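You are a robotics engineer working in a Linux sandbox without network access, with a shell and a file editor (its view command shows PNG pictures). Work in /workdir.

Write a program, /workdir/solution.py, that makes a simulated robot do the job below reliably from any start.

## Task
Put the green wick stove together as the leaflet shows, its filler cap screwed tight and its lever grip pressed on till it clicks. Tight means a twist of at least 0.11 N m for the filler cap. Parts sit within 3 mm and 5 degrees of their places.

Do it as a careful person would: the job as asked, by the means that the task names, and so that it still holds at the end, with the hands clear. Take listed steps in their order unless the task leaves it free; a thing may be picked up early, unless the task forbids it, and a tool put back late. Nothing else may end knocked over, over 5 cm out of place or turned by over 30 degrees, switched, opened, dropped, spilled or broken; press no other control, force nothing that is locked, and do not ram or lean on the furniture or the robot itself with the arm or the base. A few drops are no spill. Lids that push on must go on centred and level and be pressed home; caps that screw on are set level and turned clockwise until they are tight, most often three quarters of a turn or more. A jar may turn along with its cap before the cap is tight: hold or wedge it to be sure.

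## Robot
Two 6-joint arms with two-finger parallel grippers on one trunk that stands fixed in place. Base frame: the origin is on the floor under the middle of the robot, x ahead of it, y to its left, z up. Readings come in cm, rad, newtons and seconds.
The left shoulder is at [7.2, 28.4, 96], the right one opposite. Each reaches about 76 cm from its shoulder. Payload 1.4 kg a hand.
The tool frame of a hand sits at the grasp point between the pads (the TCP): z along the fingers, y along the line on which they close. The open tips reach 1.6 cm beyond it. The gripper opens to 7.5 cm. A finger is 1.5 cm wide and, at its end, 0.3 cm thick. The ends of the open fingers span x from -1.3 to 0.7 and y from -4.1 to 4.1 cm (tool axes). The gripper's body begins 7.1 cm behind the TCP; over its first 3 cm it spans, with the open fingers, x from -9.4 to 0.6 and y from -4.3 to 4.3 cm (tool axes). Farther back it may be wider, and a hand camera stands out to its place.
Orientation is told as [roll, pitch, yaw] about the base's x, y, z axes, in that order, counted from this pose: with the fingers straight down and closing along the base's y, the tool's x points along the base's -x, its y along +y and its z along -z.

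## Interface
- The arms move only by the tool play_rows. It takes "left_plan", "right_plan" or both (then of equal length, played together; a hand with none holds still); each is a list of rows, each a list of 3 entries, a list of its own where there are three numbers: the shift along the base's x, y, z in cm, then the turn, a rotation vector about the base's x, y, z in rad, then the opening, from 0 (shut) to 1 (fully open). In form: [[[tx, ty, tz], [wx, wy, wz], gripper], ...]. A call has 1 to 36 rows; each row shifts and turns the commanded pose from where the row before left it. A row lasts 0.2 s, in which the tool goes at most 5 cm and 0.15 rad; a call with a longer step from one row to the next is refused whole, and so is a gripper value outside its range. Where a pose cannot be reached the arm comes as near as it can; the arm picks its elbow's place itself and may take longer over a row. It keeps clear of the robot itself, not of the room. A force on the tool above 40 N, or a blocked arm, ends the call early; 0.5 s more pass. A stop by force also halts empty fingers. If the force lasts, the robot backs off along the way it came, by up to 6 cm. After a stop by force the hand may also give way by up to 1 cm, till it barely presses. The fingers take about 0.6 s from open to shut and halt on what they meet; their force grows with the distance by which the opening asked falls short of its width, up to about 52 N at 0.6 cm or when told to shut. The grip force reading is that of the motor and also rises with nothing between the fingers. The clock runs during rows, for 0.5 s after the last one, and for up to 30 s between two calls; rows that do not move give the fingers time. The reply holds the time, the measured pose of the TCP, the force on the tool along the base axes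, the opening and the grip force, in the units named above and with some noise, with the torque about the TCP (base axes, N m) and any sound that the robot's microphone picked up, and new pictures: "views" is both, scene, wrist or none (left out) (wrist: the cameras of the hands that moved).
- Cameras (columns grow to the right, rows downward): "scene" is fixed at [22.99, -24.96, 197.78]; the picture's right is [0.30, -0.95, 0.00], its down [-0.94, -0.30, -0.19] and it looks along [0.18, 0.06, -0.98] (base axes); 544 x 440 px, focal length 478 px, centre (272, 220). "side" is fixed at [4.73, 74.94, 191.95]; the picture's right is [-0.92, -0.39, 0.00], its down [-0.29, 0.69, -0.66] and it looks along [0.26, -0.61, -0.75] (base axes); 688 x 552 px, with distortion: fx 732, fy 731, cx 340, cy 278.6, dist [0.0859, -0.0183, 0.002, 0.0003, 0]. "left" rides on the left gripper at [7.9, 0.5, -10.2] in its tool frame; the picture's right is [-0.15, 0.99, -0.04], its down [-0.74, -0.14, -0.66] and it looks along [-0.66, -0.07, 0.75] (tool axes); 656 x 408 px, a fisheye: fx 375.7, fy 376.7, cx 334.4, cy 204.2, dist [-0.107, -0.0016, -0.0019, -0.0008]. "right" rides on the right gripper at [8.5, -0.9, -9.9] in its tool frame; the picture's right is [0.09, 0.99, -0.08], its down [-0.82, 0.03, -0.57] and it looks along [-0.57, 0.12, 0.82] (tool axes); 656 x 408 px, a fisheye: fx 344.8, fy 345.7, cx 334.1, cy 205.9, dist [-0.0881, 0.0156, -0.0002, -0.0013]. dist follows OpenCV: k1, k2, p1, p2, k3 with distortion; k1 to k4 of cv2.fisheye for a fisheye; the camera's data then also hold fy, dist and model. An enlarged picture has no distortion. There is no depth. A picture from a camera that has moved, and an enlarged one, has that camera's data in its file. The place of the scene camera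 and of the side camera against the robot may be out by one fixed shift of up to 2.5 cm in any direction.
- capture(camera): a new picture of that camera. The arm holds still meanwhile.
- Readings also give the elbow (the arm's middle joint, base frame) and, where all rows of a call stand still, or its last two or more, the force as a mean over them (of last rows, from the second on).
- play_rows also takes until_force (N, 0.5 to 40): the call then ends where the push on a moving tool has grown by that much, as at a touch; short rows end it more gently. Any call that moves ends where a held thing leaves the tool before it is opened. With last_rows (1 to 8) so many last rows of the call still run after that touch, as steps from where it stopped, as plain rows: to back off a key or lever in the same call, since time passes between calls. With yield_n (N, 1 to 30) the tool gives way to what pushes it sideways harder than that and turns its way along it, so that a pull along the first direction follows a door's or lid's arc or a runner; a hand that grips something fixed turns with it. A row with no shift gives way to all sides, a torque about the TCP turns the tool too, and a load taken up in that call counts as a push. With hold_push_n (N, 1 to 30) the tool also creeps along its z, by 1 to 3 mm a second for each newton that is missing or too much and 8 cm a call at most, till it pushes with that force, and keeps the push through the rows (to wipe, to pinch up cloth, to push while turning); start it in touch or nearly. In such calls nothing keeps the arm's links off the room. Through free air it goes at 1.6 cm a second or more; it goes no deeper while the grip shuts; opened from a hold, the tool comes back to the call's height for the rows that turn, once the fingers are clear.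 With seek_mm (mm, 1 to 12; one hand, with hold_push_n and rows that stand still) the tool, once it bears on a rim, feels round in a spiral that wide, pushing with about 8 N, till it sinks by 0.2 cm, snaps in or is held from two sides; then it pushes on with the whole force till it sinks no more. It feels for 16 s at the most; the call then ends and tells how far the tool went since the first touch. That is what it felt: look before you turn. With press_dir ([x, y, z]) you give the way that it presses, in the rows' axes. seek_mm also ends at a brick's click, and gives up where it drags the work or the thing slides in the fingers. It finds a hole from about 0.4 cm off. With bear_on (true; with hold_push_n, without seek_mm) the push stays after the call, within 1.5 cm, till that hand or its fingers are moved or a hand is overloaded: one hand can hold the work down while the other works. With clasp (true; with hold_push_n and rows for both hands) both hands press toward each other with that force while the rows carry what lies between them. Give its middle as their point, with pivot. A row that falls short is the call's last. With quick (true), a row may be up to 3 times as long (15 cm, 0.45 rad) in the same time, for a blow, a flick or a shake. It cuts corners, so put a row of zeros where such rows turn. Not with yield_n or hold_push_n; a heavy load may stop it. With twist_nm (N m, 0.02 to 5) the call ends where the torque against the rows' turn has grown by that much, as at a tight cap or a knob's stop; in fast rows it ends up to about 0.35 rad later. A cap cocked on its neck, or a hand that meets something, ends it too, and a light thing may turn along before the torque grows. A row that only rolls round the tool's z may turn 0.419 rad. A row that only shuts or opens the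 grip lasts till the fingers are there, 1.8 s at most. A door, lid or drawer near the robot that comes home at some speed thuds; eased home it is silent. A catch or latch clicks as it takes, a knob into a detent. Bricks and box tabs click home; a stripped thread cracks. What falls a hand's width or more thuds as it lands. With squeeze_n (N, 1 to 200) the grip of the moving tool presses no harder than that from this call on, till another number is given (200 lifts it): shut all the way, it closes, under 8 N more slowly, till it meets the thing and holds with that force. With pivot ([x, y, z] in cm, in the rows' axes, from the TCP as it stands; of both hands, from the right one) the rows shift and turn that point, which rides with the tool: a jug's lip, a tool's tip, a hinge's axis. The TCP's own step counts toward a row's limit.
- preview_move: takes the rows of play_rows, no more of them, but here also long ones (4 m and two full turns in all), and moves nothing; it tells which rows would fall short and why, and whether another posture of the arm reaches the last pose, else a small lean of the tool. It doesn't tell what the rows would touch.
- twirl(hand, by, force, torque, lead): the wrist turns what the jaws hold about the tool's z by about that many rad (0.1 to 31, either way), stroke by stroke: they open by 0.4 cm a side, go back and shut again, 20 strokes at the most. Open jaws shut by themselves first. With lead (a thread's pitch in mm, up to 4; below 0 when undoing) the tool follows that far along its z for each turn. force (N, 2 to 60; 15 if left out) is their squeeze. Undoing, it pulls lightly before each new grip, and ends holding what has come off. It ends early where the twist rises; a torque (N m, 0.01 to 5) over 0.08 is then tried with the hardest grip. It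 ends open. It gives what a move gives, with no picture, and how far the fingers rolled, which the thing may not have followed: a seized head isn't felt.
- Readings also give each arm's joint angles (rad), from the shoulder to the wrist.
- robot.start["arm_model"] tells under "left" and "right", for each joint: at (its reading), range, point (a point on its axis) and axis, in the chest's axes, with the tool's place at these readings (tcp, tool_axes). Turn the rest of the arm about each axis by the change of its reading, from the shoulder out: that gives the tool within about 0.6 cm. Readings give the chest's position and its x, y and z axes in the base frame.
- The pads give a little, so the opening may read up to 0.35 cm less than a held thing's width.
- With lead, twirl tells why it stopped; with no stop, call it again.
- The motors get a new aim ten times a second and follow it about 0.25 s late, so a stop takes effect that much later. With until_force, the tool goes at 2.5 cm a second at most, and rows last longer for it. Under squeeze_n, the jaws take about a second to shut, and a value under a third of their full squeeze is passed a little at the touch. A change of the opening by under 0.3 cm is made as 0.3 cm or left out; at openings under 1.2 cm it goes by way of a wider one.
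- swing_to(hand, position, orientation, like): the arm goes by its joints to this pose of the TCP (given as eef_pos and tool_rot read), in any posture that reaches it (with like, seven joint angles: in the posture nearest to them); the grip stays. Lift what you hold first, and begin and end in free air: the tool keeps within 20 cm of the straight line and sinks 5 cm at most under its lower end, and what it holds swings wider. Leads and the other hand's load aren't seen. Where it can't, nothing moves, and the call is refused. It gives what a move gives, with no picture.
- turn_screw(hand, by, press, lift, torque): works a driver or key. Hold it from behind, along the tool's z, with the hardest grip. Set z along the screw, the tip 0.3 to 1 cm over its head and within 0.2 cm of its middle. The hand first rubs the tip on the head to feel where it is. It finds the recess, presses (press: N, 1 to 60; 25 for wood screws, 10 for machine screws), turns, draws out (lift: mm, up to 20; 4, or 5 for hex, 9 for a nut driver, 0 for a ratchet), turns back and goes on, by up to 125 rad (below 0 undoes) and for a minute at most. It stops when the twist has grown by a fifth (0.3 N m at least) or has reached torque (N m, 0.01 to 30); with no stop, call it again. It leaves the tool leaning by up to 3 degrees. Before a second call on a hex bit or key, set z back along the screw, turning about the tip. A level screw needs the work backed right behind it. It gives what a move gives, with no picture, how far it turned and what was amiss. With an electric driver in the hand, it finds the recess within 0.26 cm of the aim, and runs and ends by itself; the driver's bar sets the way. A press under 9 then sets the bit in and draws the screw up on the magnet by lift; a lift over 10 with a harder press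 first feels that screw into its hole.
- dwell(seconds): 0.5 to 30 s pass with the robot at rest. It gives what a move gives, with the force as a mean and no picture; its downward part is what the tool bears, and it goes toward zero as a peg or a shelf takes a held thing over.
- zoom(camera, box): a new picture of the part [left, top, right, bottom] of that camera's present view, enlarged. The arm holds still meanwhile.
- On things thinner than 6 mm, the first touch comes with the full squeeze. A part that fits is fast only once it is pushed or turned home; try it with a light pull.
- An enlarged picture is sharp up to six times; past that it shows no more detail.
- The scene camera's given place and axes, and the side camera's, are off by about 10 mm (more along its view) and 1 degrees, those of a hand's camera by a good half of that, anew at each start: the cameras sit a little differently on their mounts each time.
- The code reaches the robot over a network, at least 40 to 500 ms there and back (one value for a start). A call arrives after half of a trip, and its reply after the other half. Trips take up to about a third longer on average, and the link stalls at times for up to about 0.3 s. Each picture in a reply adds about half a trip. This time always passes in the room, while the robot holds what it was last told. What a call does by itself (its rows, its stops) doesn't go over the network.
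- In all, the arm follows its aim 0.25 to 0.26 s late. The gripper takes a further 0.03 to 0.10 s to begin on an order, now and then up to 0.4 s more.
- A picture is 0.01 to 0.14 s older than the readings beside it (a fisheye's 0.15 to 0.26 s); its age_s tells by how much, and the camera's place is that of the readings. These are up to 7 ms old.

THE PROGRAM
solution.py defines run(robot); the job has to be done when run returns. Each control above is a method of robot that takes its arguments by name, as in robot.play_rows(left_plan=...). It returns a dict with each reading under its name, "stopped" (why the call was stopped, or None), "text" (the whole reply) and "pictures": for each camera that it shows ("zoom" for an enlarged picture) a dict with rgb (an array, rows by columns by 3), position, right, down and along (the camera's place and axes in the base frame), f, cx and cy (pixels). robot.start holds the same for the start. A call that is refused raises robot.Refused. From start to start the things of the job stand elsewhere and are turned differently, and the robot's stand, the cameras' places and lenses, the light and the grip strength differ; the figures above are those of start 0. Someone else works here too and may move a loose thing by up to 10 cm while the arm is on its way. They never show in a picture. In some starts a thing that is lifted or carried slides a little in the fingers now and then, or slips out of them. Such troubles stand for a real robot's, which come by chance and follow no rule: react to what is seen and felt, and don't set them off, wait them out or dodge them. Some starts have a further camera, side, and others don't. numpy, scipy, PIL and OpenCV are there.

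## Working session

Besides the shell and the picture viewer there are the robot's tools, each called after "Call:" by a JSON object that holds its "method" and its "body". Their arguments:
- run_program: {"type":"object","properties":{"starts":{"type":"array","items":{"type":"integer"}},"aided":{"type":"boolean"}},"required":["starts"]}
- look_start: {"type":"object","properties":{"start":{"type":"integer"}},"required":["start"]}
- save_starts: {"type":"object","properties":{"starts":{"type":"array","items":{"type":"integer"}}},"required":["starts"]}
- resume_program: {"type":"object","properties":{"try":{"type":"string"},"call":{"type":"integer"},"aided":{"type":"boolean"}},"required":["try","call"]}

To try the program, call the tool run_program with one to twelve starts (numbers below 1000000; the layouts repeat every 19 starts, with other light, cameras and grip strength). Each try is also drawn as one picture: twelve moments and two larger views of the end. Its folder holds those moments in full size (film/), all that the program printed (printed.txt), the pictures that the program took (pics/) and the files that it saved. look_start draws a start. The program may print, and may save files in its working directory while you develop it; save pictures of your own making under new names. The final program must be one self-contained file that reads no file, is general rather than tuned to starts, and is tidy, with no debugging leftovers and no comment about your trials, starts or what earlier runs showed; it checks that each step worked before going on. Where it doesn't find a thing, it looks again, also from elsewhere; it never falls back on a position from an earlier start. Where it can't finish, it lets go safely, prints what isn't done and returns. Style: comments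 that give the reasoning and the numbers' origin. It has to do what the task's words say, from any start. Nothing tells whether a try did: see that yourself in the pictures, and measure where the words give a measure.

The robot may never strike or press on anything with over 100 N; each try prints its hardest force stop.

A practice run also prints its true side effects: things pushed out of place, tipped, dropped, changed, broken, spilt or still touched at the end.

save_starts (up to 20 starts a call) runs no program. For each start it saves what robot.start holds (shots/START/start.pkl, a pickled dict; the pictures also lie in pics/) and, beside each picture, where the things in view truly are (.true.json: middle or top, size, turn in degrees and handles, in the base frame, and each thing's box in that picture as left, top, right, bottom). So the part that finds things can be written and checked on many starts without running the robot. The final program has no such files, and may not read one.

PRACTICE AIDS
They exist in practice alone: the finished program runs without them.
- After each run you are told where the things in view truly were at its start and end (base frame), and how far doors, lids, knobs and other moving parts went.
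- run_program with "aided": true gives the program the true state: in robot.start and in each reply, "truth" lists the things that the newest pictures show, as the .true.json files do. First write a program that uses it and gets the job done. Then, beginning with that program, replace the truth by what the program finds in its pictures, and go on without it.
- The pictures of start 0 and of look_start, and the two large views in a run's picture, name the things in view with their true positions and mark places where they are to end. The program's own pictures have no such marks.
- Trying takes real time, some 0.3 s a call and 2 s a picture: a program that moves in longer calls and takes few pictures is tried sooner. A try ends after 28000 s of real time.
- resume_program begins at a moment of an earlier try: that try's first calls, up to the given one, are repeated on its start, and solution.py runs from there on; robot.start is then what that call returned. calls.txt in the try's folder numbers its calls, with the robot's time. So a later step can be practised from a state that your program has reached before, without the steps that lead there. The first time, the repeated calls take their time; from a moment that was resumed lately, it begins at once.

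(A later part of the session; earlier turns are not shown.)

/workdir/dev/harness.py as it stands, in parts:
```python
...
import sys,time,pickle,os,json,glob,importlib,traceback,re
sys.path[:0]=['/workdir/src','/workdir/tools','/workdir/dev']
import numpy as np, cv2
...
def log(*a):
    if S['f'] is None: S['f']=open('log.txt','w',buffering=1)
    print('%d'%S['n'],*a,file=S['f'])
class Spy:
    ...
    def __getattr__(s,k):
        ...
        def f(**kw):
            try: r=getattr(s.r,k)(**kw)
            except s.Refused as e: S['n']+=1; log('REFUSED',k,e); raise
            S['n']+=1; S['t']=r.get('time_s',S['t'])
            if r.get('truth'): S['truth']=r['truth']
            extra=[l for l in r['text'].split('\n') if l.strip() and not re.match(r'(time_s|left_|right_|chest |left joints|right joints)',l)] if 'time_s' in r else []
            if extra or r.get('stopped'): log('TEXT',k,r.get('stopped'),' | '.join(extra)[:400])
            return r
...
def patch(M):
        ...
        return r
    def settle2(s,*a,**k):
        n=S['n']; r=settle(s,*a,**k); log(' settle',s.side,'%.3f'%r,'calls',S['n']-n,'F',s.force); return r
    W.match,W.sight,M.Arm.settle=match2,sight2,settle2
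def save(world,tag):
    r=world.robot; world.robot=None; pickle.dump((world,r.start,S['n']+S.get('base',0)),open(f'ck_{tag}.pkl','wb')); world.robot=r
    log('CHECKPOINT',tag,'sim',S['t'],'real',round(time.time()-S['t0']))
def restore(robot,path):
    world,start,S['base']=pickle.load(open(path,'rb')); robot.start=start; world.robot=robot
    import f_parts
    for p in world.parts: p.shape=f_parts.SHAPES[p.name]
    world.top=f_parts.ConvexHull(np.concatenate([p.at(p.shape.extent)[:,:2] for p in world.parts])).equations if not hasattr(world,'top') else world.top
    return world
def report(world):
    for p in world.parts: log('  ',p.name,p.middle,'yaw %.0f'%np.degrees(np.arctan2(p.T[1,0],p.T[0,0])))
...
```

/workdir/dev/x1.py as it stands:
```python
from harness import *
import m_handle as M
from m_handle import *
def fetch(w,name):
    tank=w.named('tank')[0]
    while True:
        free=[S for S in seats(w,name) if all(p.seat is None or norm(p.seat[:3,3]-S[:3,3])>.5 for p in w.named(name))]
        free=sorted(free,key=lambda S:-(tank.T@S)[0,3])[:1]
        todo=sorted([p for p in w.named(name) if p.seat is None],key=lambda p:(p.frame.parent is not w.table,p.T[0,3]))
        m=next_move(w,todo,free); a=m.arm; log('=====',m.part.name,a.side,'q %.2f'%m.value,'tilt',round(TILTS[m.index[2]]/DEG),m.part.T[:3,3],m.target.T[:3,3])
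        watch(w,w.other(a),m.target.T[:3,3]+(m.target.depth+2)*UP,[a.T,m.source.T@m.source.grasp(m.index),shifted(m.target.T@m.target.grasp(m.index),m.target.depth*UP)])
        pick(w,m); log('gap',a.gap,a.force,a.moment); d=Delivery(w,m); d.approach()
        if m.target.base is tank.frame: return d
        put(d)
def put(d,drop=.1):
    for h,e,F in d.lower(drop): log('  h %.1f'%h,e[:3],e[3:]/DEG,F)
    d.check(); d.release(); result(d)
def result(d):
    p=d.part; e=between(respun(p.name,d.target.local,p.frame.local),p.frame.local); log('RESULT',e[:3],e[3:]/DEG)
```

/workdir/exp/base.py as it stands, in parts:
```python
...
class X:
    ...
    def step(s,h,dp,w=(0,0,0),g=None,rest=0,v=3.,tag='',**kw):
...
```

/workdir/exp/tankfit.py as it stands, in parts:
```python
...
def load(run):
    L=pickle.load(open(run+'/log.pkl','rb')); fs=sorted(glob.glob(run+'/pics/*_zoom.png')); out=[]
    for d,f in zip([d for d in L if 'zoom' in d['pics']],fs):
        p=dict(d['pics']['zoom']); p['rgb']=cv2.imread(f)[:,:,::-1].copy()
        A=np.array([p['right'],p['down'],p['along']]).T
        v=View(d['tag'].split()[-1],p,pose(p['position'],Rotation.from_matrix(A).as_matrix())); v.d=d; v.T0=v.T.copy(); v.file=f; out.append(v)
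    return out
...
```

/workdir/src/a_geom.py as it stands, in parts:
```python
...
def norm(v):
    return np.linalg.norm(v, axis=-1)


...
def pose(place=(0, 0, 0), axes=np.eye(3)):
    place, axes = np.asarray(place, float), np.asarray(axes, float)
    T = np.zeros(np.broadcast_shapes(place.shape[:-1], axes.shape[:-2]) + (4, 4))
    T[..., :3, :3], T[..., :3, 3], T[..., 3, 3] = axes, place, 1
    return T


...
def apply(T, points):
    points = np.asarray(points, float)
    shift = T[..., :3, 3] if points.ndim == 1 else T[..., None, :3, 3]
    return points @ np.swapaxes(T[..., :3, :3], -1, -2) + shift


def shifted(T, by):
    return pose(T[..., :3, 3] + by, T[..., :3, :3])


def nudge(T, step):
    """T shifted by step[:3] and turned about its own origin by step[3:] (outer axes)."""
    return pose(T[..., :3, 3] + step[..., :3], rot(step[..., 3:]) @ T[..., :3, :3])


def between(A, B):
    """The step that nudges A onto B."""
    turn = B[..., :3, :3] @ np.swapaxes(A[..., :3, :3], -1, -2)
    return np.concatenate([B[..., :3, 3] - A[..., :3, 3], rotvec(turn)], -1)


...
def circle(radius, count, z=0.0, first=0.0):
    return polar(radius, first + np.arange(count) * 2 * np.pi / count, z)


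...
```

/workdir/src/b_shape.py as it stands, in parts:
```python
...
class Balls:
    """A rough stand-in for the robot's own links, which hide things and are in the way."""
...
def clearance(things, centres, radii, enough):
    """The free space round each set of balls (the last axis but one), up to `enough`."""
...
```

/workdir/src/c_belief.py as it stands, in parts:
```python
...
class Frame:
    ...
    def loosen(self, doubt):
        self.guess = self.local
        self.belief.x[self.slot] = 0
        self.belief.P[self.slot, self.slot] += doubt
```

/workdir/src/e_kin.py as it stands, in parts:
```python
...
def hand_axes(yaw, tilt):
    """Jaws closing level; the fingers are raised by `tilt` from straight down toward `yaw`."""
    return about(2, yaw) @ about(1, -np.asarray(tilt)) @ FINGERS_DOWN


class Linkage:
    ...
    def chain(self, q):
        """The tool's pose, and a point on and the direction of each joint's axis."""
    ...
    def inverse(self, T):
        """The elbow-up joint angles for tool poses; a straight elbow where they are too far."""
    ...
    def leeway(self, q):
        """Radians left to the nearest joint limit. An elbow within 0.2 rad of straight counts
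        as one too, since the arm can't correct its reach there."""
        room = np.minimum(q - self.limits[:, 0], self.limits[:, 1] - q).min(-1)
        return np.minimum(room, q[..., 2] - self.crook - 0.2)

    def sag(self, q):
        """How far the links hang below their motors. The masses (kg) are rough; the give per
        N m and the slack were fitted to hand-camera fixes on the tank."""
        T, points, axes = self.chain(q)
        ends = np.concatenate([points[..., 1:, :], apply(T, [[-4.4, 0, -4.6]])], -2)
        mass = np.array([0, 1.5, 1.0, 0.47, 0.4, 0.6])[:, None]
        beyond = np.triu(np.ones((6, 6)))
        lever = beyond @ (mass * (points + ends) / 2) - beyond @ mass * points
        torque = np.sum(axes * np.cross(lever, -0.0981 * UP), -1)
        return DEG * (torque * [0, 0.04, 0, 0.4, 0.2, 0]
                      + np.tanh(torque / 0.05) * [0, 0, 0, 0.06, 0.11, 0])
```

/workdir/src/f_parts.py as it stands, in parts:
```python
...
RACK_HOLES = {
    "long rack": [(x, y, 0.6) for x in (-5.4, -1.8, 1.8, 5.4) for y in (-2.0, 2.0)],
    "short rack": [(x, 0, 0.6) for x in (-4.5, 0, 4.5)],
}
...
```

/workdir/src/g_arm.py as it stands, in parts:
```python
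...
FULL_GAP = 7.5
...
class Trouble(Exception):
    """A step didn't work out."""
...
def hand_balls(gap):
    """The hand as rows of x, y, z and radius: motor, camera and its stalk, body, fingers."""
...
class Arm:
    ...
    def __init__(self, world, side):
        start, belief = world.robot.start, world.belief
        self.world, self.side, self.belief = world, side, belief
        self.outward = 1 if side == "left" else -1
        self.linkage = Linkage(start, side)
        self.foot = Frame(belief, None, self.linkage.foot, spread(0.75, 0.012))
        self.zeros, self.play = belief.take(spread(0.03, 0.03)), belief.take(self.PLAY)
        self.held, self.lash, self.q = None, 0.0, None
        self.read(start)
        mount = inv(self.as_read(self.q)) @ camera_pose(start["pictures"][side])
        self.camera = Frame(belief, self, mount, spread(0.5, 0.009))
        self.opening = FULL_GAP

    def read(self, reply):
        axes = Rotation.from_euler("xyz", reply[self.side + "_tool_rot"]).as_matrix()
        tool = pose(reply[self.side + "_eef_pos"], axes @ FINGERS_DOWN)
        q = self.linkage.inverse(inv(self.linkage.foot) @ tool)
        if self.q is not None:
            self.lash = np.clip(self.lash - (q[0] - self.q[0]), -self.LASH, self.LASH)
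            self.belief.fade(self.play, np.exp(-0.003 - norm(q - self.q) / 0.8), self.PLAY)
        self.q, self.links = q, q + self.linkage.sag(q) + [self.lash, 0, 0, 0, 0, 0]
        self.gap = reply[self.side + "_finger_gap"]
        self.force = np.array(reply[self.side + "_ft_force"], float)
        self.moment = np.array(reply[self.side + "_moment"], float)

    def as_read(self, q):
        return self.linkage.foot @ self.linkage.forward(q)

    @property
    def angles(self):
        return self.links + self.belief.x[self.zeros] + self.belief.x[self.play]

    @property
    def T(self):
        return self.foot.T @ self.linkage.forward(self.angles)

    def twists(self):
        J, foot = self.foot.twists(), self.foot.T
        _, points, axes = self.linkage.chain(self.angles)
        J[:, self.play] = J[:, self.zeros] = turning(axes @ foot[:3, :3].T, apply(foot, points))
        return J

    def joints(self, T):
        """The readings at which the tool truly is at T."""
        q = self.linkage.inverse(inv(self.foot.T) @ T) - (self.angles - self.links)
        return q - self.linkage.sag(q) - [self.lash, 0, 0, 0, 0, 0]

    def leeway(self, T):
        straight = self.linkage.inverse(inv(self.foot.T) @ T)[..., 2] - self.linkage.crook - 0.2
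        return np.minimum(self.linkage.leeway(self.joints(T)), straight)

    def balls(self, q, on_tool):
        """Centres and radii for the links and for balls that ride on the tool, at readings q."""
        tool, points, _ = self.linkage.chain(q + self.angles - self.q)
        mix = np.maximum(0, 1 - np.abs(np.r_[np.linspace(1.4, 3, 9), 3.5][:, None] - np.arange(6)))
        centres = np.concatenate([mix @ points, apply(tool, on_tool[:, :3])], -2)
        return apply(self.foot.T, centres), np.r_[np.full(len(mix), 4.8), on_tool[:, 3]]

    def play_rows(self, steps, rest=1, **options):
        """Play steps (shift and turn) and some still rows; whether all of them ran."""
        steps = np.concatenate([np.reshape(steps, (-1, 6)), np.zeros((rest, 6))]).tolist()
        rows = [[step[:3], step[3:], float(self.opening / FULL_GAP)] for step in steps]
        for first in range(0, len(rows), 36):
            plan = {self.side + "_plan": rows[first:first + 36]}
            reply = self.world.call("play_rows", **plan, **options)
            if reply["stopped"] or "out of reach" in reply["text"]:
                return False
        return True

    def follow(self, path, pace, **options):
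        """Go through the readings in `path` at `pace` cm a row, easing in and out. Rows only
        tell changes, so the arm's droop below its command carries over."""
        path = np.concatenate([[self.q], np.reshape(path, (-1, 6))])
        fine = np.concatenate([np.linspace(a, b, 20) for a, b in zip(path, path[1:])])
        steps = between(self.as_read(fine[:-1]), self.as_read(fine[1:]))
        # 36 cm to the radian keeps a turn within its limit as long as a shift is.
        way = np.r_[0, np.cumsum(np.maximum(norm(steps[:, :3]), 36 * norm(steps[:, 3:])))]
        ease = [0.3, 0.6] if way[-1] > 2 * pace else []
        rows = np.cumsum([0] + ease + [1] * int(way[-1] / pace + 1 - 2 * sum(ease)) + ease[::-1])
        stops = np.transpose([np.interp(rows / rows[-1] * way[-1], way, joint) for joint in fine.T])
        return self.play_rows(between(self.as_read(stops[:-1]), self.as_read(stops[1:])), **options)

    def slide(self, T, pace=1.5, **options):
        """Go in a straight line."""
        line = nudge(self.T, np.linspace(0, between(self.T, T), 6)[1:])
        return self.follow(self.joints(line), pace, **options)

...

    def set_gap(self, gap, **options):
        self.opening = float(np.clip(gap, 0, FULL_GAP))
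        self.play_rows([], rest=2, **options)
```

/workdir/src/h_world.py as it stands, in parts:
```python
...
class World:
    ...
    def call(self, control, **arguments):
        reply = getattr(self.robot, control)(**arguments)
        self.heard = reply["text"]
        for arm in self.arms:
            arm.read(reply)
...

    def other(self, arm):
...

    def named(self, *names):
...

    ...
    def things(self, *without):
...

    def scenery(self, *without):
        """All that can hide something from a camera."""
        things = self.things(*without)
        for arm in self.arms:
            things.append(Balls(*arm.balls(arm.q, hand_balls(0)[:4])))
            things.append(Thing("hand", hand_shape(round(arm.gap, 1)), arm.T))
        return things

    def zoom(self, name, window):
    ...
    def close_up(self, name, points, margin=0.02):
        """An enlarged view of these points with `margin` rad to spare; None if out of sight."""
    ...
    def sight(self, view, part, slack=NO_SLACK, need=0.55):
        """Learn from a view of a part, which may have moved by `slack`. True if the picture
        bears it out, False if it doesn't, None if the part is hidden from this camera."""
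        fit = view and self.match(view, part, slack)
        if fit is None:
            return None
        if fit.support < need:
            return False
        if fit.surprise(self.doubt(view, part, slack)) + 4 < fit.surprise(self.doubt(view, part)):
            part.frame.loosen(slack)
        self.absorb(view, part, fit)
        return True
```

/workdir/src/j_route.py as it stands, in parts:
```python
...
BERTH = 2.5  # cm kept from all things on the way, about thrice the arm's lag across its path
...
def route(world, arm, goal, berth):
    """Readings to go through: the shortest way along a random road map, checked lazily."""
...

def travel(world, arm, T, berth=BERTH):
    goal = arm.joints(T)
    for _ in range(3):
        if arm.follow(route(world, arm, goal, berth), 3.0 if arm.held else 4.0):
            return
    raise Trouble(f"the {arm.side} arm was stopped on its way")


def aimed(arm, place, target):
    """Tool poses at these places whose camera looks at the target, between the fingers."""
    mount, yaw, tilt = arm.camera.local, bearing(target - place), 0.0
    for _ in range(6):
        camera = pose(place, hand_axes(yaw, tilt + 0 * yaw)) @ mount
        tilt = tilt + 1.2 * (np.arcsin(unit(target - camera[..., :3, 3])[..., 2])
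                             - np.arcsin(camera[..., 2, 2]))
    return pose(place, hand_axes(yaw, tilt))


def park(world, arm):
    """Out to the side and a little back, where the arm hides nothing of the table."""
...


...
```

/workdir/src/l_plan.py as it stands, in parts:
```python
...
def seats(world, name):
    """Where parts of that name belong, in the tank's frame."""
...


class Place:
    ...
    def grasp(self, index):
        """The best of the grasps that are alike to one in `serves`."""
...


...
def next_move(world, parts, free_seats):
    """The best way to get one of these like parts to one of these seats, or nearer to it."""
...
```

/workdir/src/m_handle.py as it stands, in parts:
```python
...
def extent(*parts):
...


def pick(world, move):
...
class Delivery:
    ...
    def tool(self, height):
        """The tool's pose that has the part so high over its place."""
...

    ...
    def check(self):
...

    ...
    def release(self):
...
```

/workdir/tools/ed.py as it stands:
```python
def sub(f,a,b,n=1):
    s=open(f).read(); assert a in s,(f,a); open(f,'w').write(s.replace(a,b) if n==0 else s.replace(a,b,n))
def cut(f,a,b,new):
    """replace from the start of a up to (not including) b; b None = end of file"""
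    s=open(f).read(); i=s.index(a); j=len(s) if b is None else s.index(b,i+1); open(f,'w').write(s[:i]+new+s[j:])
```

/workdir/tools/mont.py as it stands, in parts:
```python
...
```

```bash
cd /workdir
python - <<'E'
import sys; sys.path.insert(0,'tools')
from ed import *
f='src/g_arm.py'
sub(f,'''        self.opening = FULL_GAP
''','''        self.opening = FULL_GAP
        # How far the command has run ahead of the tool since it last moved through free air.
        # The soft joints make about 10 N of each cm.
        self.strain = np.zeros(6)
''')
cut(f,'    def play_rows','    def follow','''    def play_rows(self, steps, rest=1, **options):
        """Play steps (shift and turn) and some still rows."""
        steps = np.concatenate([np.reshape(steps, (-1, 6)), np.zeros((rest, 6))])
        for batch in np.split(steps, range(36, len(steps), 36)):
            rows = [[step[:3], step[3:], self.opening / FULL_GAP] for step in batch.tolist()]
            before = self.as_read(self.q)
            reply = self.world.call("play_rows", **{self.side + "_plan": rows}, **options)
            if reply["stopped"] or "out of reach" in reply["text"]:
                self.strain = np.zeros(6)
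                raise Trouble(reply["stopped"] or f"the {self.side} arm fell short")
            self.strain += batch.sum(0) - between(before, self.as_read(self.q))

''')
sub(f,'        return self.play_rows(between(','        self.play_rows(between(')
sub(f,'        return self.follow(self.joints(line)','        self.follow(self.joints(line)')
cut(f,'    def settle','    def set_gap','''    def relax(self):
        """Take the strain out of the joints."""
        count = int(max(norm(self.strain[:3]) / 2, norm(self.strain[3:]) / 0.1)) + 1
        self.play_rows([-self.strain / count] * count)

    def settle(self, T, within, point=(0, 0, 0), tries=8):
        """Friction leaves the soft joints a little off their aim: correct until that point of
        the tool is within so many cm of where T puts it. Returns how far off it is."""
        for turn in range(tries + 1):
            miss = norm((apply(self.T, point) - apply(T, point)) * [1, 1, 0.5])
            miss = max(miss, 6 * norm(between(self.T, T)[3:]))
            if miss < within * (1 + 0.15 * turn) or turn == tries:
                return miss
            if turn and norm(self.strain[:3]) > 2.2:
                self.relax()
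                raise Trouble(f"something is in the {self.side} hand's way")
            self.follow(self.joints(T), 2.0)

''')
sub(f,'self.opening / FULL_GAP]','float(self.opening / FULL_GAP)]')
f='src/j_route.py'
cut(f,'def travel','def aimed','''def travel(world, arm, T, berth=BERTH):
    arm.follow(route(world, arm, arm.joints(T), berth), 3.0 if arm.held else 4.0)
    arm.strain = np.zeros(6)


''')
f='src/h_world.py'
sub(f,'''            part.frame.loosen(slack)
''','''            if fit.support < 0.65 or (fit.outline.share < 0.25 and fit.count < 150):
                return None  # too poor a glimpse to prove a move
            part.frame.loosen(slack)
''')
sub('dev/harness.py',"    return world\n","    for a in world.arms: a.__dict__.setdefault('strain',np.zeros(6))\n    return world\n")
sub('dev/harness.py',"'F',s.force)","'F',s.force,'strain',s.strain[:3])")
sub('dev/harness.py',"left joints|right joints)","left joints|right joints|stops so far)")
sub('dev/x1.py',"d.check(); d.release()","d.release()")
E
cat > solution.py <<'E'
import sys; sys.path.insert(0,'/workdir/dev')
from x1 import *
def run(robot):
    patch(M); w=restore(Spy(robot),'/workdir/runs/011_start41/ck_survey.pkl')
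    try:
        for n in ['wick']*8: put(fetch(w,n),.3)
    except Exception: log(traceback.format_exc())
    save(w,'end')
E
```

```text
(no output)
```

Call:
{"method": "resume_program", "body": {"try": "011_start41", "call": 87}}

```text
start 41: the program ran to its end; ended at 630 s after 324 calls; force stops 0; side effects: none; picture: runs/018_start41/film.png
truly, at the start (base frame, cm): stove tank middle [45.9, -13.9, 79.2], turned -76.0 degrees; stove wick middle [24.4, 9.4, 80.2], turned 113.0 degrees; stove wick middle [24.9, 6.0, 80.2], turned 34.0 degrees; stove wick middle [29.2, 3.0, 80.2], turned 54.0 degrees; stove wick middle [25.8, -0.9, 80.2], turned 153.0 degrees; stove wick middle [28.3, 9.9, 80.2], turned 54.0 degrees; stove wick middle [35.1, -53.7, 80.2], turned -69.0 degrees; stove wick middle [34.2, -58.0, 80.2], turned 108.0 degrees; stove wick middle [28.7, 6.5, 80.2], turned 121.0 degrees; narrow burner sleeve middle [31.1, 28.9, 78.1], turned 67.0 degrees; wide burner sleeve middle [44.7, -36.3, 78.6], turned -91.0 degrees; heat shield middle [31.2, -39.4, 79.1], turned -167.0 degrees; flame spreader middle [24.1, -29.7, 75.7], turned 147.0 degrees; stove post middle [29.7, -0.4, 81.8], turned -94.0 degrees; stove post middle [25.4, 2.5, 81.8], turned -96.0 degrees; stove post middle [36.0, -49.5, 81.8], turned 152.0 degrees
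truly, at the end (base frame, cm): stove tank middle [45.9, -13.9, 79.2], turned -76.0 degrees; stove wick middle [49.9, -15.9, 80.7], turned 82.0 degrees; stove wick middle [49.3, -13.1, 80.7], turned 79.0 degrees; stove wick middle [44.1, -12.4, 80.7], turned -16.0 degrees; stove wick middle [48.5, -18.4, 80.7], turned 85.0 degrees; stove wick middle [46.9, -11.8, 80.7], turned 43.0 degrees; stove wick middle [42.7, -14.8, 80.7], turned 20.0 degrees; stove wick middle [43.3, -17.6, 80.7], turned -179.0 degrees; stove wick middle [45.7, -18.9, 80.7], turned 75.0 degrees; narrow burner sleeve middle [31.1, 28.9, 78.1], turned 67.0 degrees; wide burner sleeve middle [44.7, -36.3, 78.6], turned -91.0 degrees; heat shield middle [31.2, -39.4, 79.1], turned -167.0 degrees; flame spreader middle [24.1, -29.7, 75.7], turned 147.0 degrees; stove post middle [29.5, -0.5, 81.8], turned -93.0 degrees; stove post middle [25.2, 2.4, 81.8], turned -93.0 degrees; stove post middle [36.0, -49.4, 81.8], turned 152.0 degrees
```

```bash
cd /workdir; d=runs/$(ls runs | tail -1); grep -E "=====|RESULT|TEXT|CHECK|LOOSE|Error|Trouble" $d/log.txt | cut -c1-140; grep -c False $d/log.txt; grep -c True $d/log.txt
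```

```text
0 ===== wick right q 1.05 tilt 22 [23.79  9.36 74.98] [ 49.17 -16.04  75.56]
16  see#16 side wick True sup 0.96 n81 sh0.56 step [-0.18 -0.03  0.08] [-0.32  1.2   0.17] sw 0.002 LOOSE
19  see#18 right wick True sup 0.81 n117 sh0.78 step [ 0.21  0.03 -0.02] [ 0.19 -1.11  0.06] sw 0.011 LOOSE
20  see#20 left wick True sup 0.86 n43 sh0.30 step [-0.13 -0.06  0.16] [-0.47  1.02 -0.07] sw -0.008 LOOSE
40 RESULT [0.03 0.01 0.02] [-0.13 -0.04  0.  ]
40 ===== wick left q 1.05 tilt 52 [24.21  5.91 74.97] [ 48.48 -13.3   75.55]
45  see#37 scene long rack True sup 0.91 n205 sh0.68 step [-0.05 -0.06 -0.  ] [-0.   0.   0.5] sw -0.002 LOOSE
79 RESULT [ 0.02 -0.04 -0.  ] [ 0.17  0.06 -0.  ]
79 ===== wick right q 1.06 tilt 22 [25.11 -1.11 74.98] [ 47.67 -18.44  75.57]
118 RESULT [-0.05 -0.02  0.01] [-0.05 -0.16 -0.  ]
118 ===== wick right q 1.06 tilt 22 [27.47  9.87 74.98] [ 46.07 -11.85  75.56]
123  see#101 scene long rack True sup 0.93 n131 sh0.45 step [-0.08  0.01  0.  ] [ 0.    0.   -0.33] sw -0.004 LOOSE
136  see#108 left wick True sup 0.74 n81 sh0.55 step [0.04 0.   0.15] [-0.18  0.27 -0.01] sw -0.004 LOOSE
140  see#114 right wick True sup 0.89 n114 sh0.76 step [-0.49 -0.2   0.39] [-1.38  3.48 -0.09] sw -0.006 LOOSE
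141  see#116 left wick True sup 0.68 n88 sh0.59 step [ 0.48  0.2  -0.31] [ 1.33 -3.31 -0.26] sw 0.002 LOOSE
163 RESULT [-0.04 -0.06 -0.  ] [-0.01  0.01  0.  ]
163 ===== wick right q 1.09 tilt 15 [27.89  6.44 74.94] [ 44.97 -19.11  75.53]
204 RESULT [ 0.06  0.01 -0.01] [ 0.16  0.01 -0.  ]
204 ===== wick right q 1.08 tilt 15 [28.36  2.95 74.94] [ 43.35 -12.52  75.52]
244 RESULT [-0.02 -0.03 -0.  ] [ 0.01 -0.06  0.  ]
244 ===== wick right q 1.09 tilt 15 [ 33.3  -58.1   74.95] [ 42.56 -17.67  75.54]
282 RESULT [ 0.    0.07 -0.  ] [ 0.09 -0.07  0.  ]
282 ===== wick right q 1.09 tilt 15 [ 34.23 -53.8   74.96] [ 41.89 -14.92  75.54]
324 RESULT [ 0.02 -0.03  0.  ] [-0.21  0.04 -0.  ]
324 CHECKPOINT end sim 628.0 real 425
0
242
```

```bash
cd /workdir && d=runs/018_start41; python tools/mont.py tmp/a.png 3 0.75 $d/s0114.jpg $d/s0116.jpg $d/s0018.jpg
```

```text
(no output)
```

View /workdir/tmp/a.png

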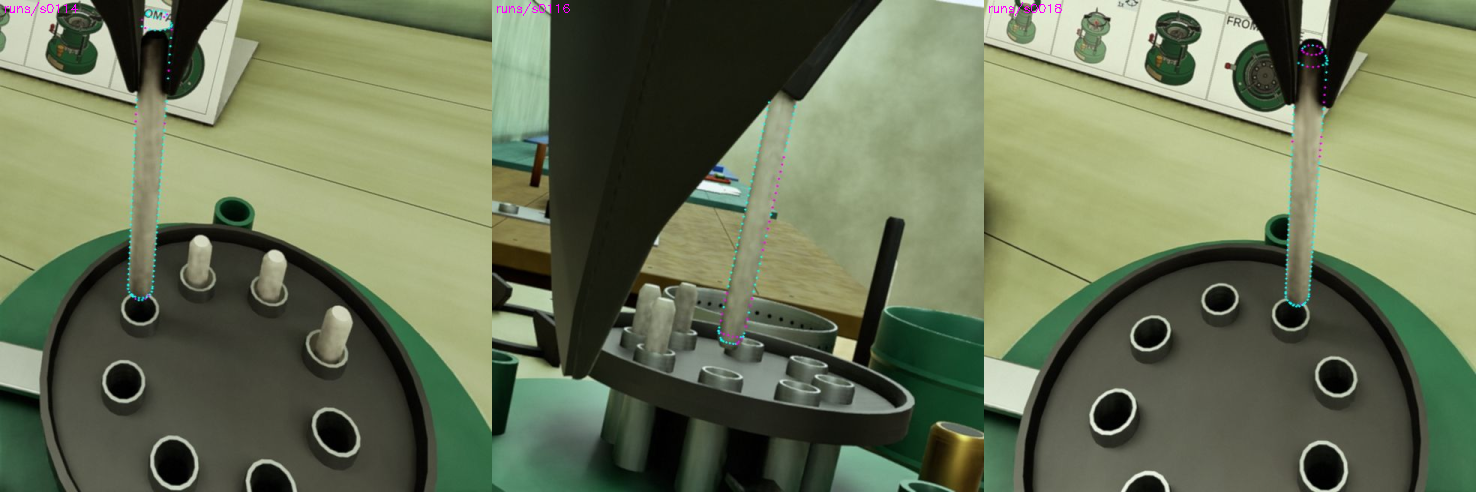

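```bash
cd /workdir
python - <<'E'
import sys; sys.path.insert(0,'tools')
from ed import *
f='src/h_world.py'
sub(f,'''arm.T))
        return things''','''arm.T))
            if arm.held and arm.held.radius > 4:  # between the pads it lies in deep shadow
                things.append(Balls(apply(arm.T, [(0, 0, 0.4)]), np.array([1.7])))
        return things''')
f='src/e_kin.py'
sub(f,'    def sag(self','''    def torques(self, q, force, point):
        """What the joints give (N m) to exert a force at a point of the tool."""
        T, points, axes = self.chain(q)
        return np.sum(axes * np.cross(apply(T, [point]) - points, force), -1) / 100

    def sag(self''')
E
cat > solution.py <<'E'
import sys; sys.path.insert(0,'/workdir/dev')
from x1 import *
K=np.array([80,80,80,10,10,10.])
def tau(a):
    T,P,A=a.linkage.chain(a.q); return -(a.linkage.torques(a.q,a.force,[0,0,0])+A@a.moment)
def lead(a): return a.linkage.inverse(inv(a.linkage.foot)@nudge(a.as_read(a.q),a.strain))-a.q
def run(robot):
    patch(M); w=restore(Spy(robot),'/workdir/runs/018_start41/ck_end.pkl'); D=[]
    try:
        tank=w.named('tank')[0]; p=sorted(w.named('post'),key=lambda p:p.T[0,3])[1]; rack=w.named('long rack')[0]
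        m=next_move(w,[p],sorted(seats(w,'post'),key=lambda S:-(tank.T@S)[0,3])[:1]); a=m.arm; b=w.other(a); tool=p.T@m.source.grasp(m.index)
        log(a.side,TILTS[m.index[2]]/DEG)
        park(w,b); m.source.depth=-2; pick(w,m)
        pts=rack.own(p.T[:3,3])*[1,1,0]+np.r_[circle(2,12,4.5),circle(3,12,4.5)]; pts=rack.at(pts[(np.abs(pts[:,:2])<[6.3,2.8]).all(1)])
        R=hand_axes(YAWS[::2,None],np.arange(1,9)*7.5*DEG+0*YAWS[::2,None]).reshape(-1,3,3); TIP=np.array([.45,0,1.55])
        P=(pose(pts[:,None],R)@pose(-TIP)).reshape(-1,4,4); P=P[b.leeway(P)>.3]; B=hand_balls(0.)
        fat=hand_balls(1.2); th=w.things(rack)+[Balls(*a.balls(a.joints(shifted(a.T,h*UP)),fat)) for h in(0,3,6)]
        c,r=b.balls(b.joints(P),B); free=np.minimum(clearance(th,c,r,2),(c[...,2]-r).min(-1)-w.level); d=norm((apply(P,TIP)-p.T[:3,3])[:,:2])
        i=np.argmax(np.minimum(free,1.2)-.1*d-.5*P[:,2,2]); H=P[i]; log('hold free',free[i],'d',d[i],'tilt',np.arccos(-H[2,2])/DEG,'n ok',(free>1).sum(),rack.own(apply(H,TIP)),rack.own(p.T[:3,3]))
        b.opening=0; b.set_gap(0); travel(w,b,H@pose([0,0,-4])); b.settle(shifted(H,.5*UP),.15,TIP); b.slide(shifted(H,-.2*UP),.3); save(w,'braced')
        A0=a.T; B0=b.T
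        for F in range(4,33,4):
            b.follow(b.q+b.linkage.torques(b.q,-4*UP,TIP)/K,.5); a.follow(a.q+a.linkage.torques(a.q,4*UP,PINCH)/K,.5); z0=apply(a.T,PINCH)[2]; w.call('dwell',seconds=4)
            log('F',F,'pull',a.force,between(A0,a.T)*[1,1,1,57,57,57],'v %.3f'%((apply(a.T,PINCH)[2]-z0)/4.5),'hold',b.force,between(B0,b.T)*[1,1,1,57,57,57])
            D.append([(lead(x),tau(x)) for x in(a,b)])
            if between(A0,a.T)[2]>2.5: break
        for c in w.cameras: w.close_up(c,extent(rack,p))
    except Exception: log(traceback.format_exc())
    pickle.dump(D,open('D.pkl','wb'))
E
```

```text
(no output)
```

Call:
{"method": "resume_program", "body": {"try": "018_start41", "call": 411}}

```text
start 41: the program ran to its end; ended at 714 s after 30 calls; force stops 1, the hardest at 40 N; side effects: stove post1 is still touched; stove wick block is still touched; picture: runs/019_start41/film.png
truly, at the start (base frame, cm): stove tank middle [45.9, -13.9, 79.2], turned -76.0 degrees; stove wick middle [24.4, 9.4, 80.2], turned 113.0 degrees; stove wick middle [24.9, 6.0, 80.2], turned 34.0 degrees; stove wick middle [29.2, 3.0, 80.2], turned 54.0 degrees; stove wick middle [25.8, -0.9, 80.2], turned 153.0 degrees; stove wick middle [28.3, 9.9, 80.2], turned 54.0 degrees; stove wick middle [35.1, -53.7, 80.2], turned -69.0 degrees; stove wick middle [34.2, -58.0, 80.2], turned 108.0 degrees; stove wick middle [28.7, 6.5, 80.2], turned 121.0 degrees; narrow burner sleeve middle [31.1, 28.9, 78.1], turned 67.0 degrees; wide burner sleeve middle [44.7, -36.3, 78.6], turned -91.0 degrees; heat shield middle [31.2, -39.4, 79.1], turned -167.0 degrees; flame spreader middle [24.1, -29.7, 75.7], turned 147.0 degrees; stove post middle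 [29.7, -0.4, 81.8], turned -94.0 degrees; stove post middle [25.4, 2.5, 81.8], turned -96.0 degrees; stove post middle [36.0, -49.5, 81.8], turned 152.0 degrees
truly, at the end (base frame, cm): stove tank middle [45.9, -13.9, 79.2], turned -76.0 degrees; stove wick middle [49.9, -15.9, 80.7], turned 82.0 degrees; stove wick middle [49.3, -13.1, 80.7], turned 79.0 degrees; stove wick middle [44.1, -12.4, 80.7], turned -16.0 degrees; stove wick middle [48.5, -18.4, 80.7], turned 85.0 degrees; stove wick middle [46.9, -11.8, 80.7], turned 43.0 degrees; stove wick middle [42.7, -14.8, 80.7], turned 20.0 degrees; stove wick middle [43.3, -17.6, 80.7], turned -179.0 degrees; stove wick middle [45.7, -18.9, 80.7], turned 75.0 degrees; narrow burner sleeve middle [31.1, 28.9, 78.1], turned 67.0 degrees; wide burner sleeve middle [44.7, -36.3, 78.6], turned -91.0 degrees; heat shield middle [31.2, -39.4, 79.1], turned -167.0 degrees; flame spreader middle [24.1, -29.7, 75.7], turned 147.0 degrees; stove post middle [29.6, -0.7, 82.0], turned -95.0 degrees; stove post middle [25.3, 2.2, 81.9], turned -93.0 degrees; stove post middle [36.0, -49.4, 81.8], turned 152.0 degrees
```

```bash
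cd /workdir; d=runs/$(ls runs | tail -1); grep -vE "see|settle" $d/log.txt | cut -c1-190; python -c "
import pickle,numpy as np; np.set_printoptions(precision=3,suppress=True); D=np.array(pickle.load(open('$d/D.pkl','rb'))); d=D[-1]-D[0]; print(d[:,0],d[:,1],d[:,1]/d[:,0],sep='\n')"; python tools/mont.py tmp/a.png 4 0.55 $(ls $d/pics/*.png | tail -4)
```

```text
0 right 37.5
10 hold free 1.1631586355433245 d 2.898584520260023 tilt 52.5 n ok 1 [-2.4  -2.14  4.5 ] [-5.4  -2.14  0.62]
14 CHECKPOINT braced sim 663.6 real 320
17 F 4 pull [ 0.   0.  -1.1] [ 0.02  0.02  0.03  0.27 -0.17 -0.17] v -0.000 hold [ 0.6 -0.1  3.3] [-0.05  0.29 -0.44  1.03  0.46  0.66]
20 F 8 pull [ 0.2 -1.6 -2.2] [ 0.05  0.02  0.08  0.24 -0.24 -0.09] v -0.002 hold [0.4 1.6 8.3] [-0.1   0.33 -0.54  1.2   0.54  0.71]
23 F 12 pull [-0.2 -1.7 -4.1] [ 0.08  0.09  0.16  0.47 -0.18  0.  ] v 0.003 hold [-0.6  2.5 13.8] [-0.19  0.31 -0.61  1.06  1.17  0.74]
26 F 16 pull [-1.5 -4.1 -5. ] [ 0.14  0.15  0.25  0.48 -0.22 -0.14] v -0.000 hold [-0.7  6.5 23.5] [-0.23  0.34 -0.82  0.9   2.94  1.07]
29 F 20 pull [-0.7 -6.6 -6.7] [ 0.22  0.16  0.34  0.64 -0.14 -0.42] v 0.007 hold [-1.5  8.6 27.1] [-0.35  0.43 -1.15  0.88  4.26  1.54]
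30 TEXT play_rows stopped in row 6 (left hand): the force on the tool passed its limit at 40 N (the readings are from after the stop); the commanded pose is now the measured one stopped in r
30 Traceback (most recent call last):
  File "solution.py", line 23, in run
    b.follow(b.q+b.linkage.torques(b.q,-4*UP,TIP)/K,.5); a.follow(a.q+a.linkage.torques(a.q,4*UP,PINCH)/K,.5); z0=apply(a.T,PINCH)[2]; w.call('dwell',seconds=4)
    ~~~~~~~~^^^^^^^^^^^^^^^^^^^^^^^^^^^^^^^^^^^^^^^^^^^
  File "/workdir/src/g_arm.py", line 137, in follow
    self.play_rows(between(self.as_read(stops[:-1]), self.as_read(stops[1:])), **options)
    ~~~~~~~~~~~~~~^^^^^^^^^^^^^^^^^^^^^^^^^^^^^^^^^^^^^^^^^^^^^^^^^^^^^^^^^^^^^^^^^^^^^^^
  File "/workdir/src/g_arm.py", line 123, in play_rows
    raise Trouble(reply["stopped"] or f"the {self.side} arm fell short")
g_arm.Trouble: stopped in row 6 (left hand): the force on the tool passed its limit at 40 N (the readings are from after the stop); the commanded pose is now the measured one

[[ 0.001 -0.051 -0.046 -0.1   -0.098  0.01 ]
 [-0.019  0.091  0.046  0.097 -0.153  0.002]]
[[ 1.349 -2.216 -2.966 -1.19  -1.008 -0.005]
 [-1.37   6.408  2.47   0.984 -1.298  0.17 ]]
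[[1322.55    43.076   64.663   11.894   10.267   -0.472]
 [  71.036   70.254   53.478   10.159    8.457  101.709]]
```

View /workdir/tmp/a.png

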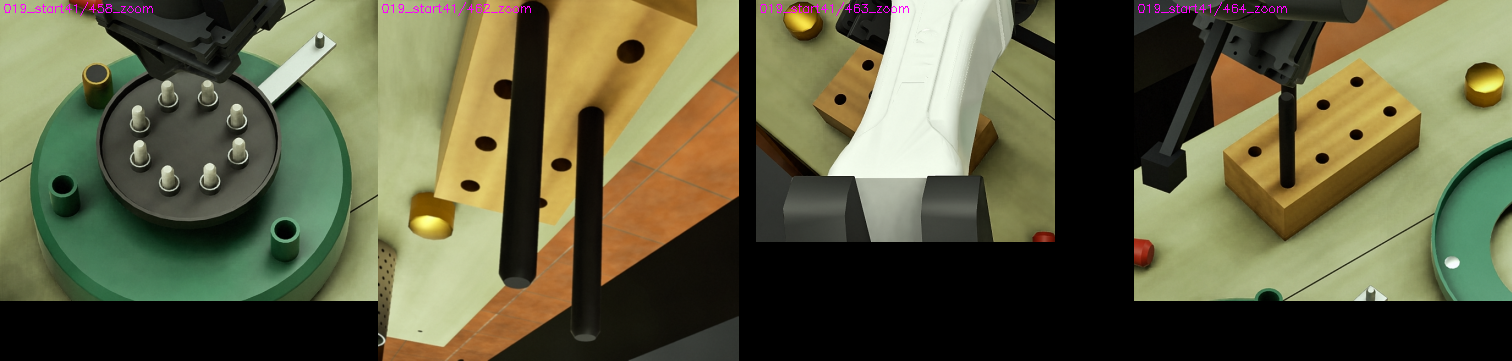

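```bash
cd /workdir && python - <<'E'
import sys; sys.path.insert(0,'tools')
from ed import *
f='src/g_arm.py'
cut(f,'        # How far the command has run','    def read','''        # The soft joints trail their command: in free air by `droop`, and by more under a force.
        self.command, self.droop = self.as_read(self.q), np.zeros(6)

''')
cut(f,'    def play_rows','    def slide','''    @property
    def lead(self):
        return self.linkage.inverse(inv(self.linkage.foot) @ self.command) - self.q

    @property
    def strain(self):
        """The cm by which the tool would move if nothing held it back."""
        return between(self.as_read(self.q), self.as_read(self.q + self.lead - self.droop))[:3]

    def play_rows(self, commands, rest=1, **options):
        """Command these poses, one in each row, and add some still rows."""
        commands = [self.command, *commands]
        commands = np.array(commands + commands[-1:] * rest)
        for first in range(0, len(commands) - 1, 36):
            batch = commands[first:first + 37]
            rows = [[step[:3], step[3:], float(self.opening / FULL_GAP)]
                    for step in between(batch[:-1], batch[1:]).tolist()]
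            reply = self.world.call("play_rows", **{self.side + "_plan": rows}, **options)
            self.command = batch[-1]
            if reply["stopped"] or "out of reach" in reply["text"]:
                self.command, self.droop = self.as_read(self.q), np.zeros(6)
                raise Trouble(reply["stopped"] or f"the {self.side} arm fell short")

    def follow(self, path, pace, **options):
        """Go through the readings in `path` at `pace` cm a row, easing in and out."""
        path = np.concatenate([[self.q], np.reshape(path, (-1, 6))]) + self.lead
        fine = np.concatenate([np.linspace(a, b, 20) for a, b in zip(path, path[1:])])
        steps = between(self.as_read(fine[:-1]), self.as_read(fine[1:]))
        # 36 cm to the radian keeps a turn within its limit as long as a shift is.
        way = np.r_[0, np.cumsum(np.maximum(norm(steps[:, :3]), 36 * norm(steps[:, 3:])))]
        ease = [0.3, 0.6] if way[-1] > 2 * pace else []
        rows = np.cumsum(ease + [1] * int(way[-1] / pace + 1 - 2 * sum(ease)) + ease[::-1])
        stops = np.transpose([np.interp(rows / rows[-1] * way[-1], way, joint) for joint in fine.T])
        self.play_rows(self.as_read(stops), **options)

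''')
cut(f,'        count = int(max(norm(self.strain','    def settle','''        self.follow(self.q + self.droop - self.lead, 2.0)

''')
sub(f,'self.strain[:3]','self.strain')
sub('src/j_route.py','arm.strain = np.zeros(6)','arm.droop = arm.lead')
sub('dev/harness.py',"a.__dict__.setdefault('strain',np.zeros(6))","a.__dict__.pop('strain',0); a.__dict__.setdefault('droop',np.zeros(6)); a.__dict__.setdefault('command',a.as_read(a.q))")
f='solution.py'
sub(f,"pts=rack.own(p.T[:3,3])*[1,1,0]+np.r_[circle(2,12,4.5),circle(3,12,4.5)]; pts=rack.at(pts[(np.abs(pts[:,:2])<[6.3,2.8]).all(1)])","pts=np.array([(x,y,4.5) for x in np.arange(-3,4)*1.8 for y in(-2,0,2)]); pts=rack.at(pts[cdist(pts[:,:2],np.array(RACK_HOLES['long rack'])[:,:2]).min(1)>1])")
sub(f,'lead(x),','x.lead,'); sub(f,'range(4,33,4)','range(4,29,4)')
E
```

```text
(no output)
```

Call:
{"method": "resume_program", "body": {"try": "018_start41", "call": 411}}

```text
start 41: the program ran to its end; ended at 732 s after 40 calls; force stops 0; side effects: stove wick block is still touched; stove post1 is still touched; picture: runs/020_start41/film.png
truly, at the start (base frame, cm): stove tank middle [45.9, -13.9, 79.2], turned -76.0 degrees; stove wick middle [24.4, 9.4, 80.2], turned 113.0 degrees; stove wick middle [24.9, 6.0, 80.2], turned 34.0 degrees; stove wick middle [29.2, 3.0, 80.2], turned 54.0 degrees; stove wick middle [25.8, -0.9, 80.2], turned 153.0 degrees; stove wick middle [28.3, 9.9, 80.2], turned 54.0 degrees; stove wick middle [35.1, -53.7, 80.2], turned -69.0 degrees; stove wick middle [34.2, -58.0, 80.2], turned 108.0 degrees; stove wick middle [28.7, 6.5, 80.2], turned 121.0 degrees; narrow burner sleeve middle [31.1, 28.9, 78.1], turned 67.0 degrees; wide burner sleeve middle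 [44.7, -36.3, 78.6], turned -91.0 degrees; heat shield middle [31.2, -39.4, 79.1], turned -167.0 degrees; flame spreader middle [24.1, -29.7, 75.7], turned 147.0 degrees; stove post middle [29.7, -0.4, 81.8], turned -94.0 degrees; stove post middle [25.4, 2.5, 81.8], turned -96.0 degrees; stove post middle [36.0, -49.5, 81.8], turned 152.0 degrees
truly, at the end (base frame, cm): stove tank middle [45.9, -13.9, 79.2], turned -76.0 degrees; stove wick middle [49.9, -15.9, 80.7], turned 82.0 degrees; stove wick middle [49.3, -13.1, 80.7], turned 79.0 degrees; stove wick middle [44.1, -12.4, 80.7], turned -16.0 degrees; stove wick middle [48.5, -18.4, 80.7], turned 85.0 degrees; stove wick middle [46.9, -11.8, 80.7], turned 43.0 degrees; stove wick middle [42.7, -14.8, 80.7], turned 20.0 degrees; stove wick middle [43.3, -17.6, 80.7], turned -179.0 degrees; stove wick middle [45.7, -18.9, 80.7], turned 75.0 degrees; narrow burner sleeve middle [31.1, 28.9, 78.1], turned 67.0 degrees; wide burner sleeve middle [44.7, -36.3, 78.6], turned -91.0 degrees; heat shield middle [31.2, -39.4, 79.1], turned -167.0 degrees; flame spreader middle [24.1, -29.7, 75.7], turned 147.0 degrees; stove post middle [29.5, -0.3, 82.4], turned -94.0 degrees; stove post middle [25.2, 2.6, 81.8], turned -93.0 degrees; stove post middle [36.0, -49.4, 81.8], turned 152.0 degrees
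```

```bash
cd /workdir; d=runs/$(ls runs | tail -1); grep -vE "see|settle" $d/log.txt | cut -c1-190 | head -14; python -c "
import pickle,numpy as np; np.set_printoptions(precision=3,suppress=True); D=np.array(pickle.load(open('$d/D.pkl','rb'))); d=D[-1]-D[0]; print(d[:,0],d[:,1],d[:,1]/d[:,0],sep='\n')"; python tools/mont.py tmp/a.png 4 0.55 $(ls $d/pics/*.png | tail -4)
```

```text
0 right 37.5
10 hold free 1.3988060061916352 d 5.180907825052201 tilt 45.0 n ok 54 [ 0.  -2.   4.5] [-5.36 -2.13  0.51]
15 CHECKPOINT braced sim 665.7 real 34
18 F 4 pull [ 0.9 -1.5 -1.7] [ 0.    0.05  0.02 -0.04  0.08  0.12] v 0.000 hold [-0.3  2.1  6.8] [-0.03  0.01 -0.05  0.11  0.21 -0.21]
21 F 8 pull [-1.3 -1.9 -2.2] [0.02 0.09 0.07 0.12 0.01 0.1 ] v -0.000 hold [-0.2  2.5  8.2] [-0.03  0.09 -0.16  0.32  0.23 -0.13]
24 F 12 pull [ 0.4 -2.1 -4.5] [ 0.07  0.18  0.18  0.27 -0.02  0.36] v 0.002 hold [ 1.6  0.7 13.4] [-0.07  0.09 -0.2   0.37  0.43 -0.32]
27 F 16 pull [ 1.  -1.2 -7.6] [ 0.09  0.22  0.28  0.44 -0.13  0.2 ] v 0.004 hold [ 0.7  0.5 15.7] [ 0.08 -0.03 -0.26 -0.07  0.12 -0.24]
30 F 20 pull [ -0.1  -1.8 -11.2] [ 0.13  0.29  0.45  0.56 -0.12  0.03] v 0.004 hold [ 1.  -0.3 19.8] [-0.06  0.02 -0.31 -0.08  0.45 -0.22]
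33 F 24 pull [  0.   -2.7 -13.9] [ 0.19  0.39  0.63  0.8  -0.21  0.06] v 0.007 hold [ 0.6 -0.3 21.1] [-0.36  0.16 -0.43  0.17  1.13 -0.21]
36 F 28 pull [ -0.4  -2.5 -16.2] [ 0.23  0.48  0.84  1.09 -0.16 -0.06] v 0.000 hold [-0.3  0.3 26. ] [-0.46  0.18 -0.59  0.22  1.47 -0.23]
[[ 0.004 -0.099 -0.066 -0.106 -0.14  -0.01 ]
 [-0.002  0.075  0.051  0.024 -0.233 -0.003]]
[[-0.198 -5.643 -4.849 -1.294 -1.037 -0.156]
 [ 0.411  5.961  3.891  0.32  -2.162 -0.035]]
[[ -52.682   56.918   73.835   12.158    7.412   16.052]
 [-202.428   79.662   76.217   13.462    9.295   13.835]]
```

```bash
cd /workdir
cat > solution.py <<'E'
import sys; sys.path.insert(0,'/workdir/dev')
from x1 import *
def run(robot):
    patch(M); w=restore(Spy(robot),'/workdir/runs/012_start43/ck_survey.pkl')
    try:
        for n in ['post']*3: put(fetch(w,n),.1)
        save(w,'posts'); d=fetch(w,'ring'); w.d=d; save(w,'ring'); put(d); put(fetch(w,'stand'))
    except Exception: log(traceback.format_exc())
    save(w,'end')
E
```

```text
(no output)
```

Call:
{"method": "resume_program", "body": {"try": "012_start43", "call": 81}}

```text
start 43: the program ran to its end; ended at 426 s after 137 calls; force stops 0; side effects: stove support is still touched; picture: runs/021_start43/film.png
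truly, at the start (base frame, cm): stove tank middle [53.8, 11.6, 78.3], turned -85.0 degrees; stove wick middle [45.0, -32.0, 79.2], turned 81.0 degrees; stove wick middle [44.1, -28.6, 79.2], turned 80.0 degrees; stove wick middle [43.3, -25.1, 79.2], turned -158.0 degrees; stove wick middle [42.4, -21.7, 79.2], turned 31.0 degrees; stove wick middle [41.2, -33.0, 79.2], turned 0.0 degrees; stove wick middle [40.3, -29.6, 79.2], turned 18.0 degrees; stove wick middle [39.4, -26.1, 79.2], turned -27.0 degrees; stove wick middle [38.5, -22.7, 79.2], turned -14.0 degrees; narrow burner sleeve middle [59.7, 51.8, 77.2], turned -49.0 degrees; wide burner sleeve middle [35.5, -10.8, 77.7], turned -118.0 degrees; heat shield middle [65.6, -11.4, 78.2], turned -94.0 degrees; flame spreader middle [42.5, 52.9, 74.6], turned 121.0 degrees; stove post middle [36.7, 28.4, 81.0], turned 110.0 degrees; stove post middle [37.5, 32.8, 81.0], turned 92.0 degrees; stove post middle [38.4, 37.2, 81.0], turned -143.0 degrees
truly, at the end (base frame, cm): stove tank middle [53.8, 11.6, 78.3], turned -85.0 degrees; stove wick middle [45.0, -32.0, 79.2], turned 81.0 degrees; stove wick middle [44.1, -28.6, 79.2], turned 80.0 degrees; stove wick middle [43.3, -25.1, 79.2], turned -158.0 degrees; stove wick middle [42.4, -21.7, 79.2], turned 31.0 degrees; stove wick middle [41.2, -33.0, 79.2], turned 0.0 degrees; stove wick middle [40.3, -29.6, 79.2], turned 18.0 degrees; stove wick middle [39.4, -26.1, 79.2], turned -27.0 degrees; stove wick middle [38.5, -22.7, 79.2], turned -14.0 degrees; narrow burner sleeve middle [59.7, 51.8, 77.2], turned -49.0 degrees; wide burner sleeve middle [35.5, -10.8, 77.7], turned -118.0 degrees; heat shield middle [65.6, -11.4, 78.2], turned -94.0 degrees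; flame spreader middle [42.5, 52.9, 74.6], turned 121.0 degrees; stove post middle [63.4, 10.8, 85.8], turned 17.0 degrees; stove post middle [50.0, 1.5, 85.8], turned 74.0 degrees; stove post middle [48.6, 17.8, 85.8], turned -123.0 degrees
```

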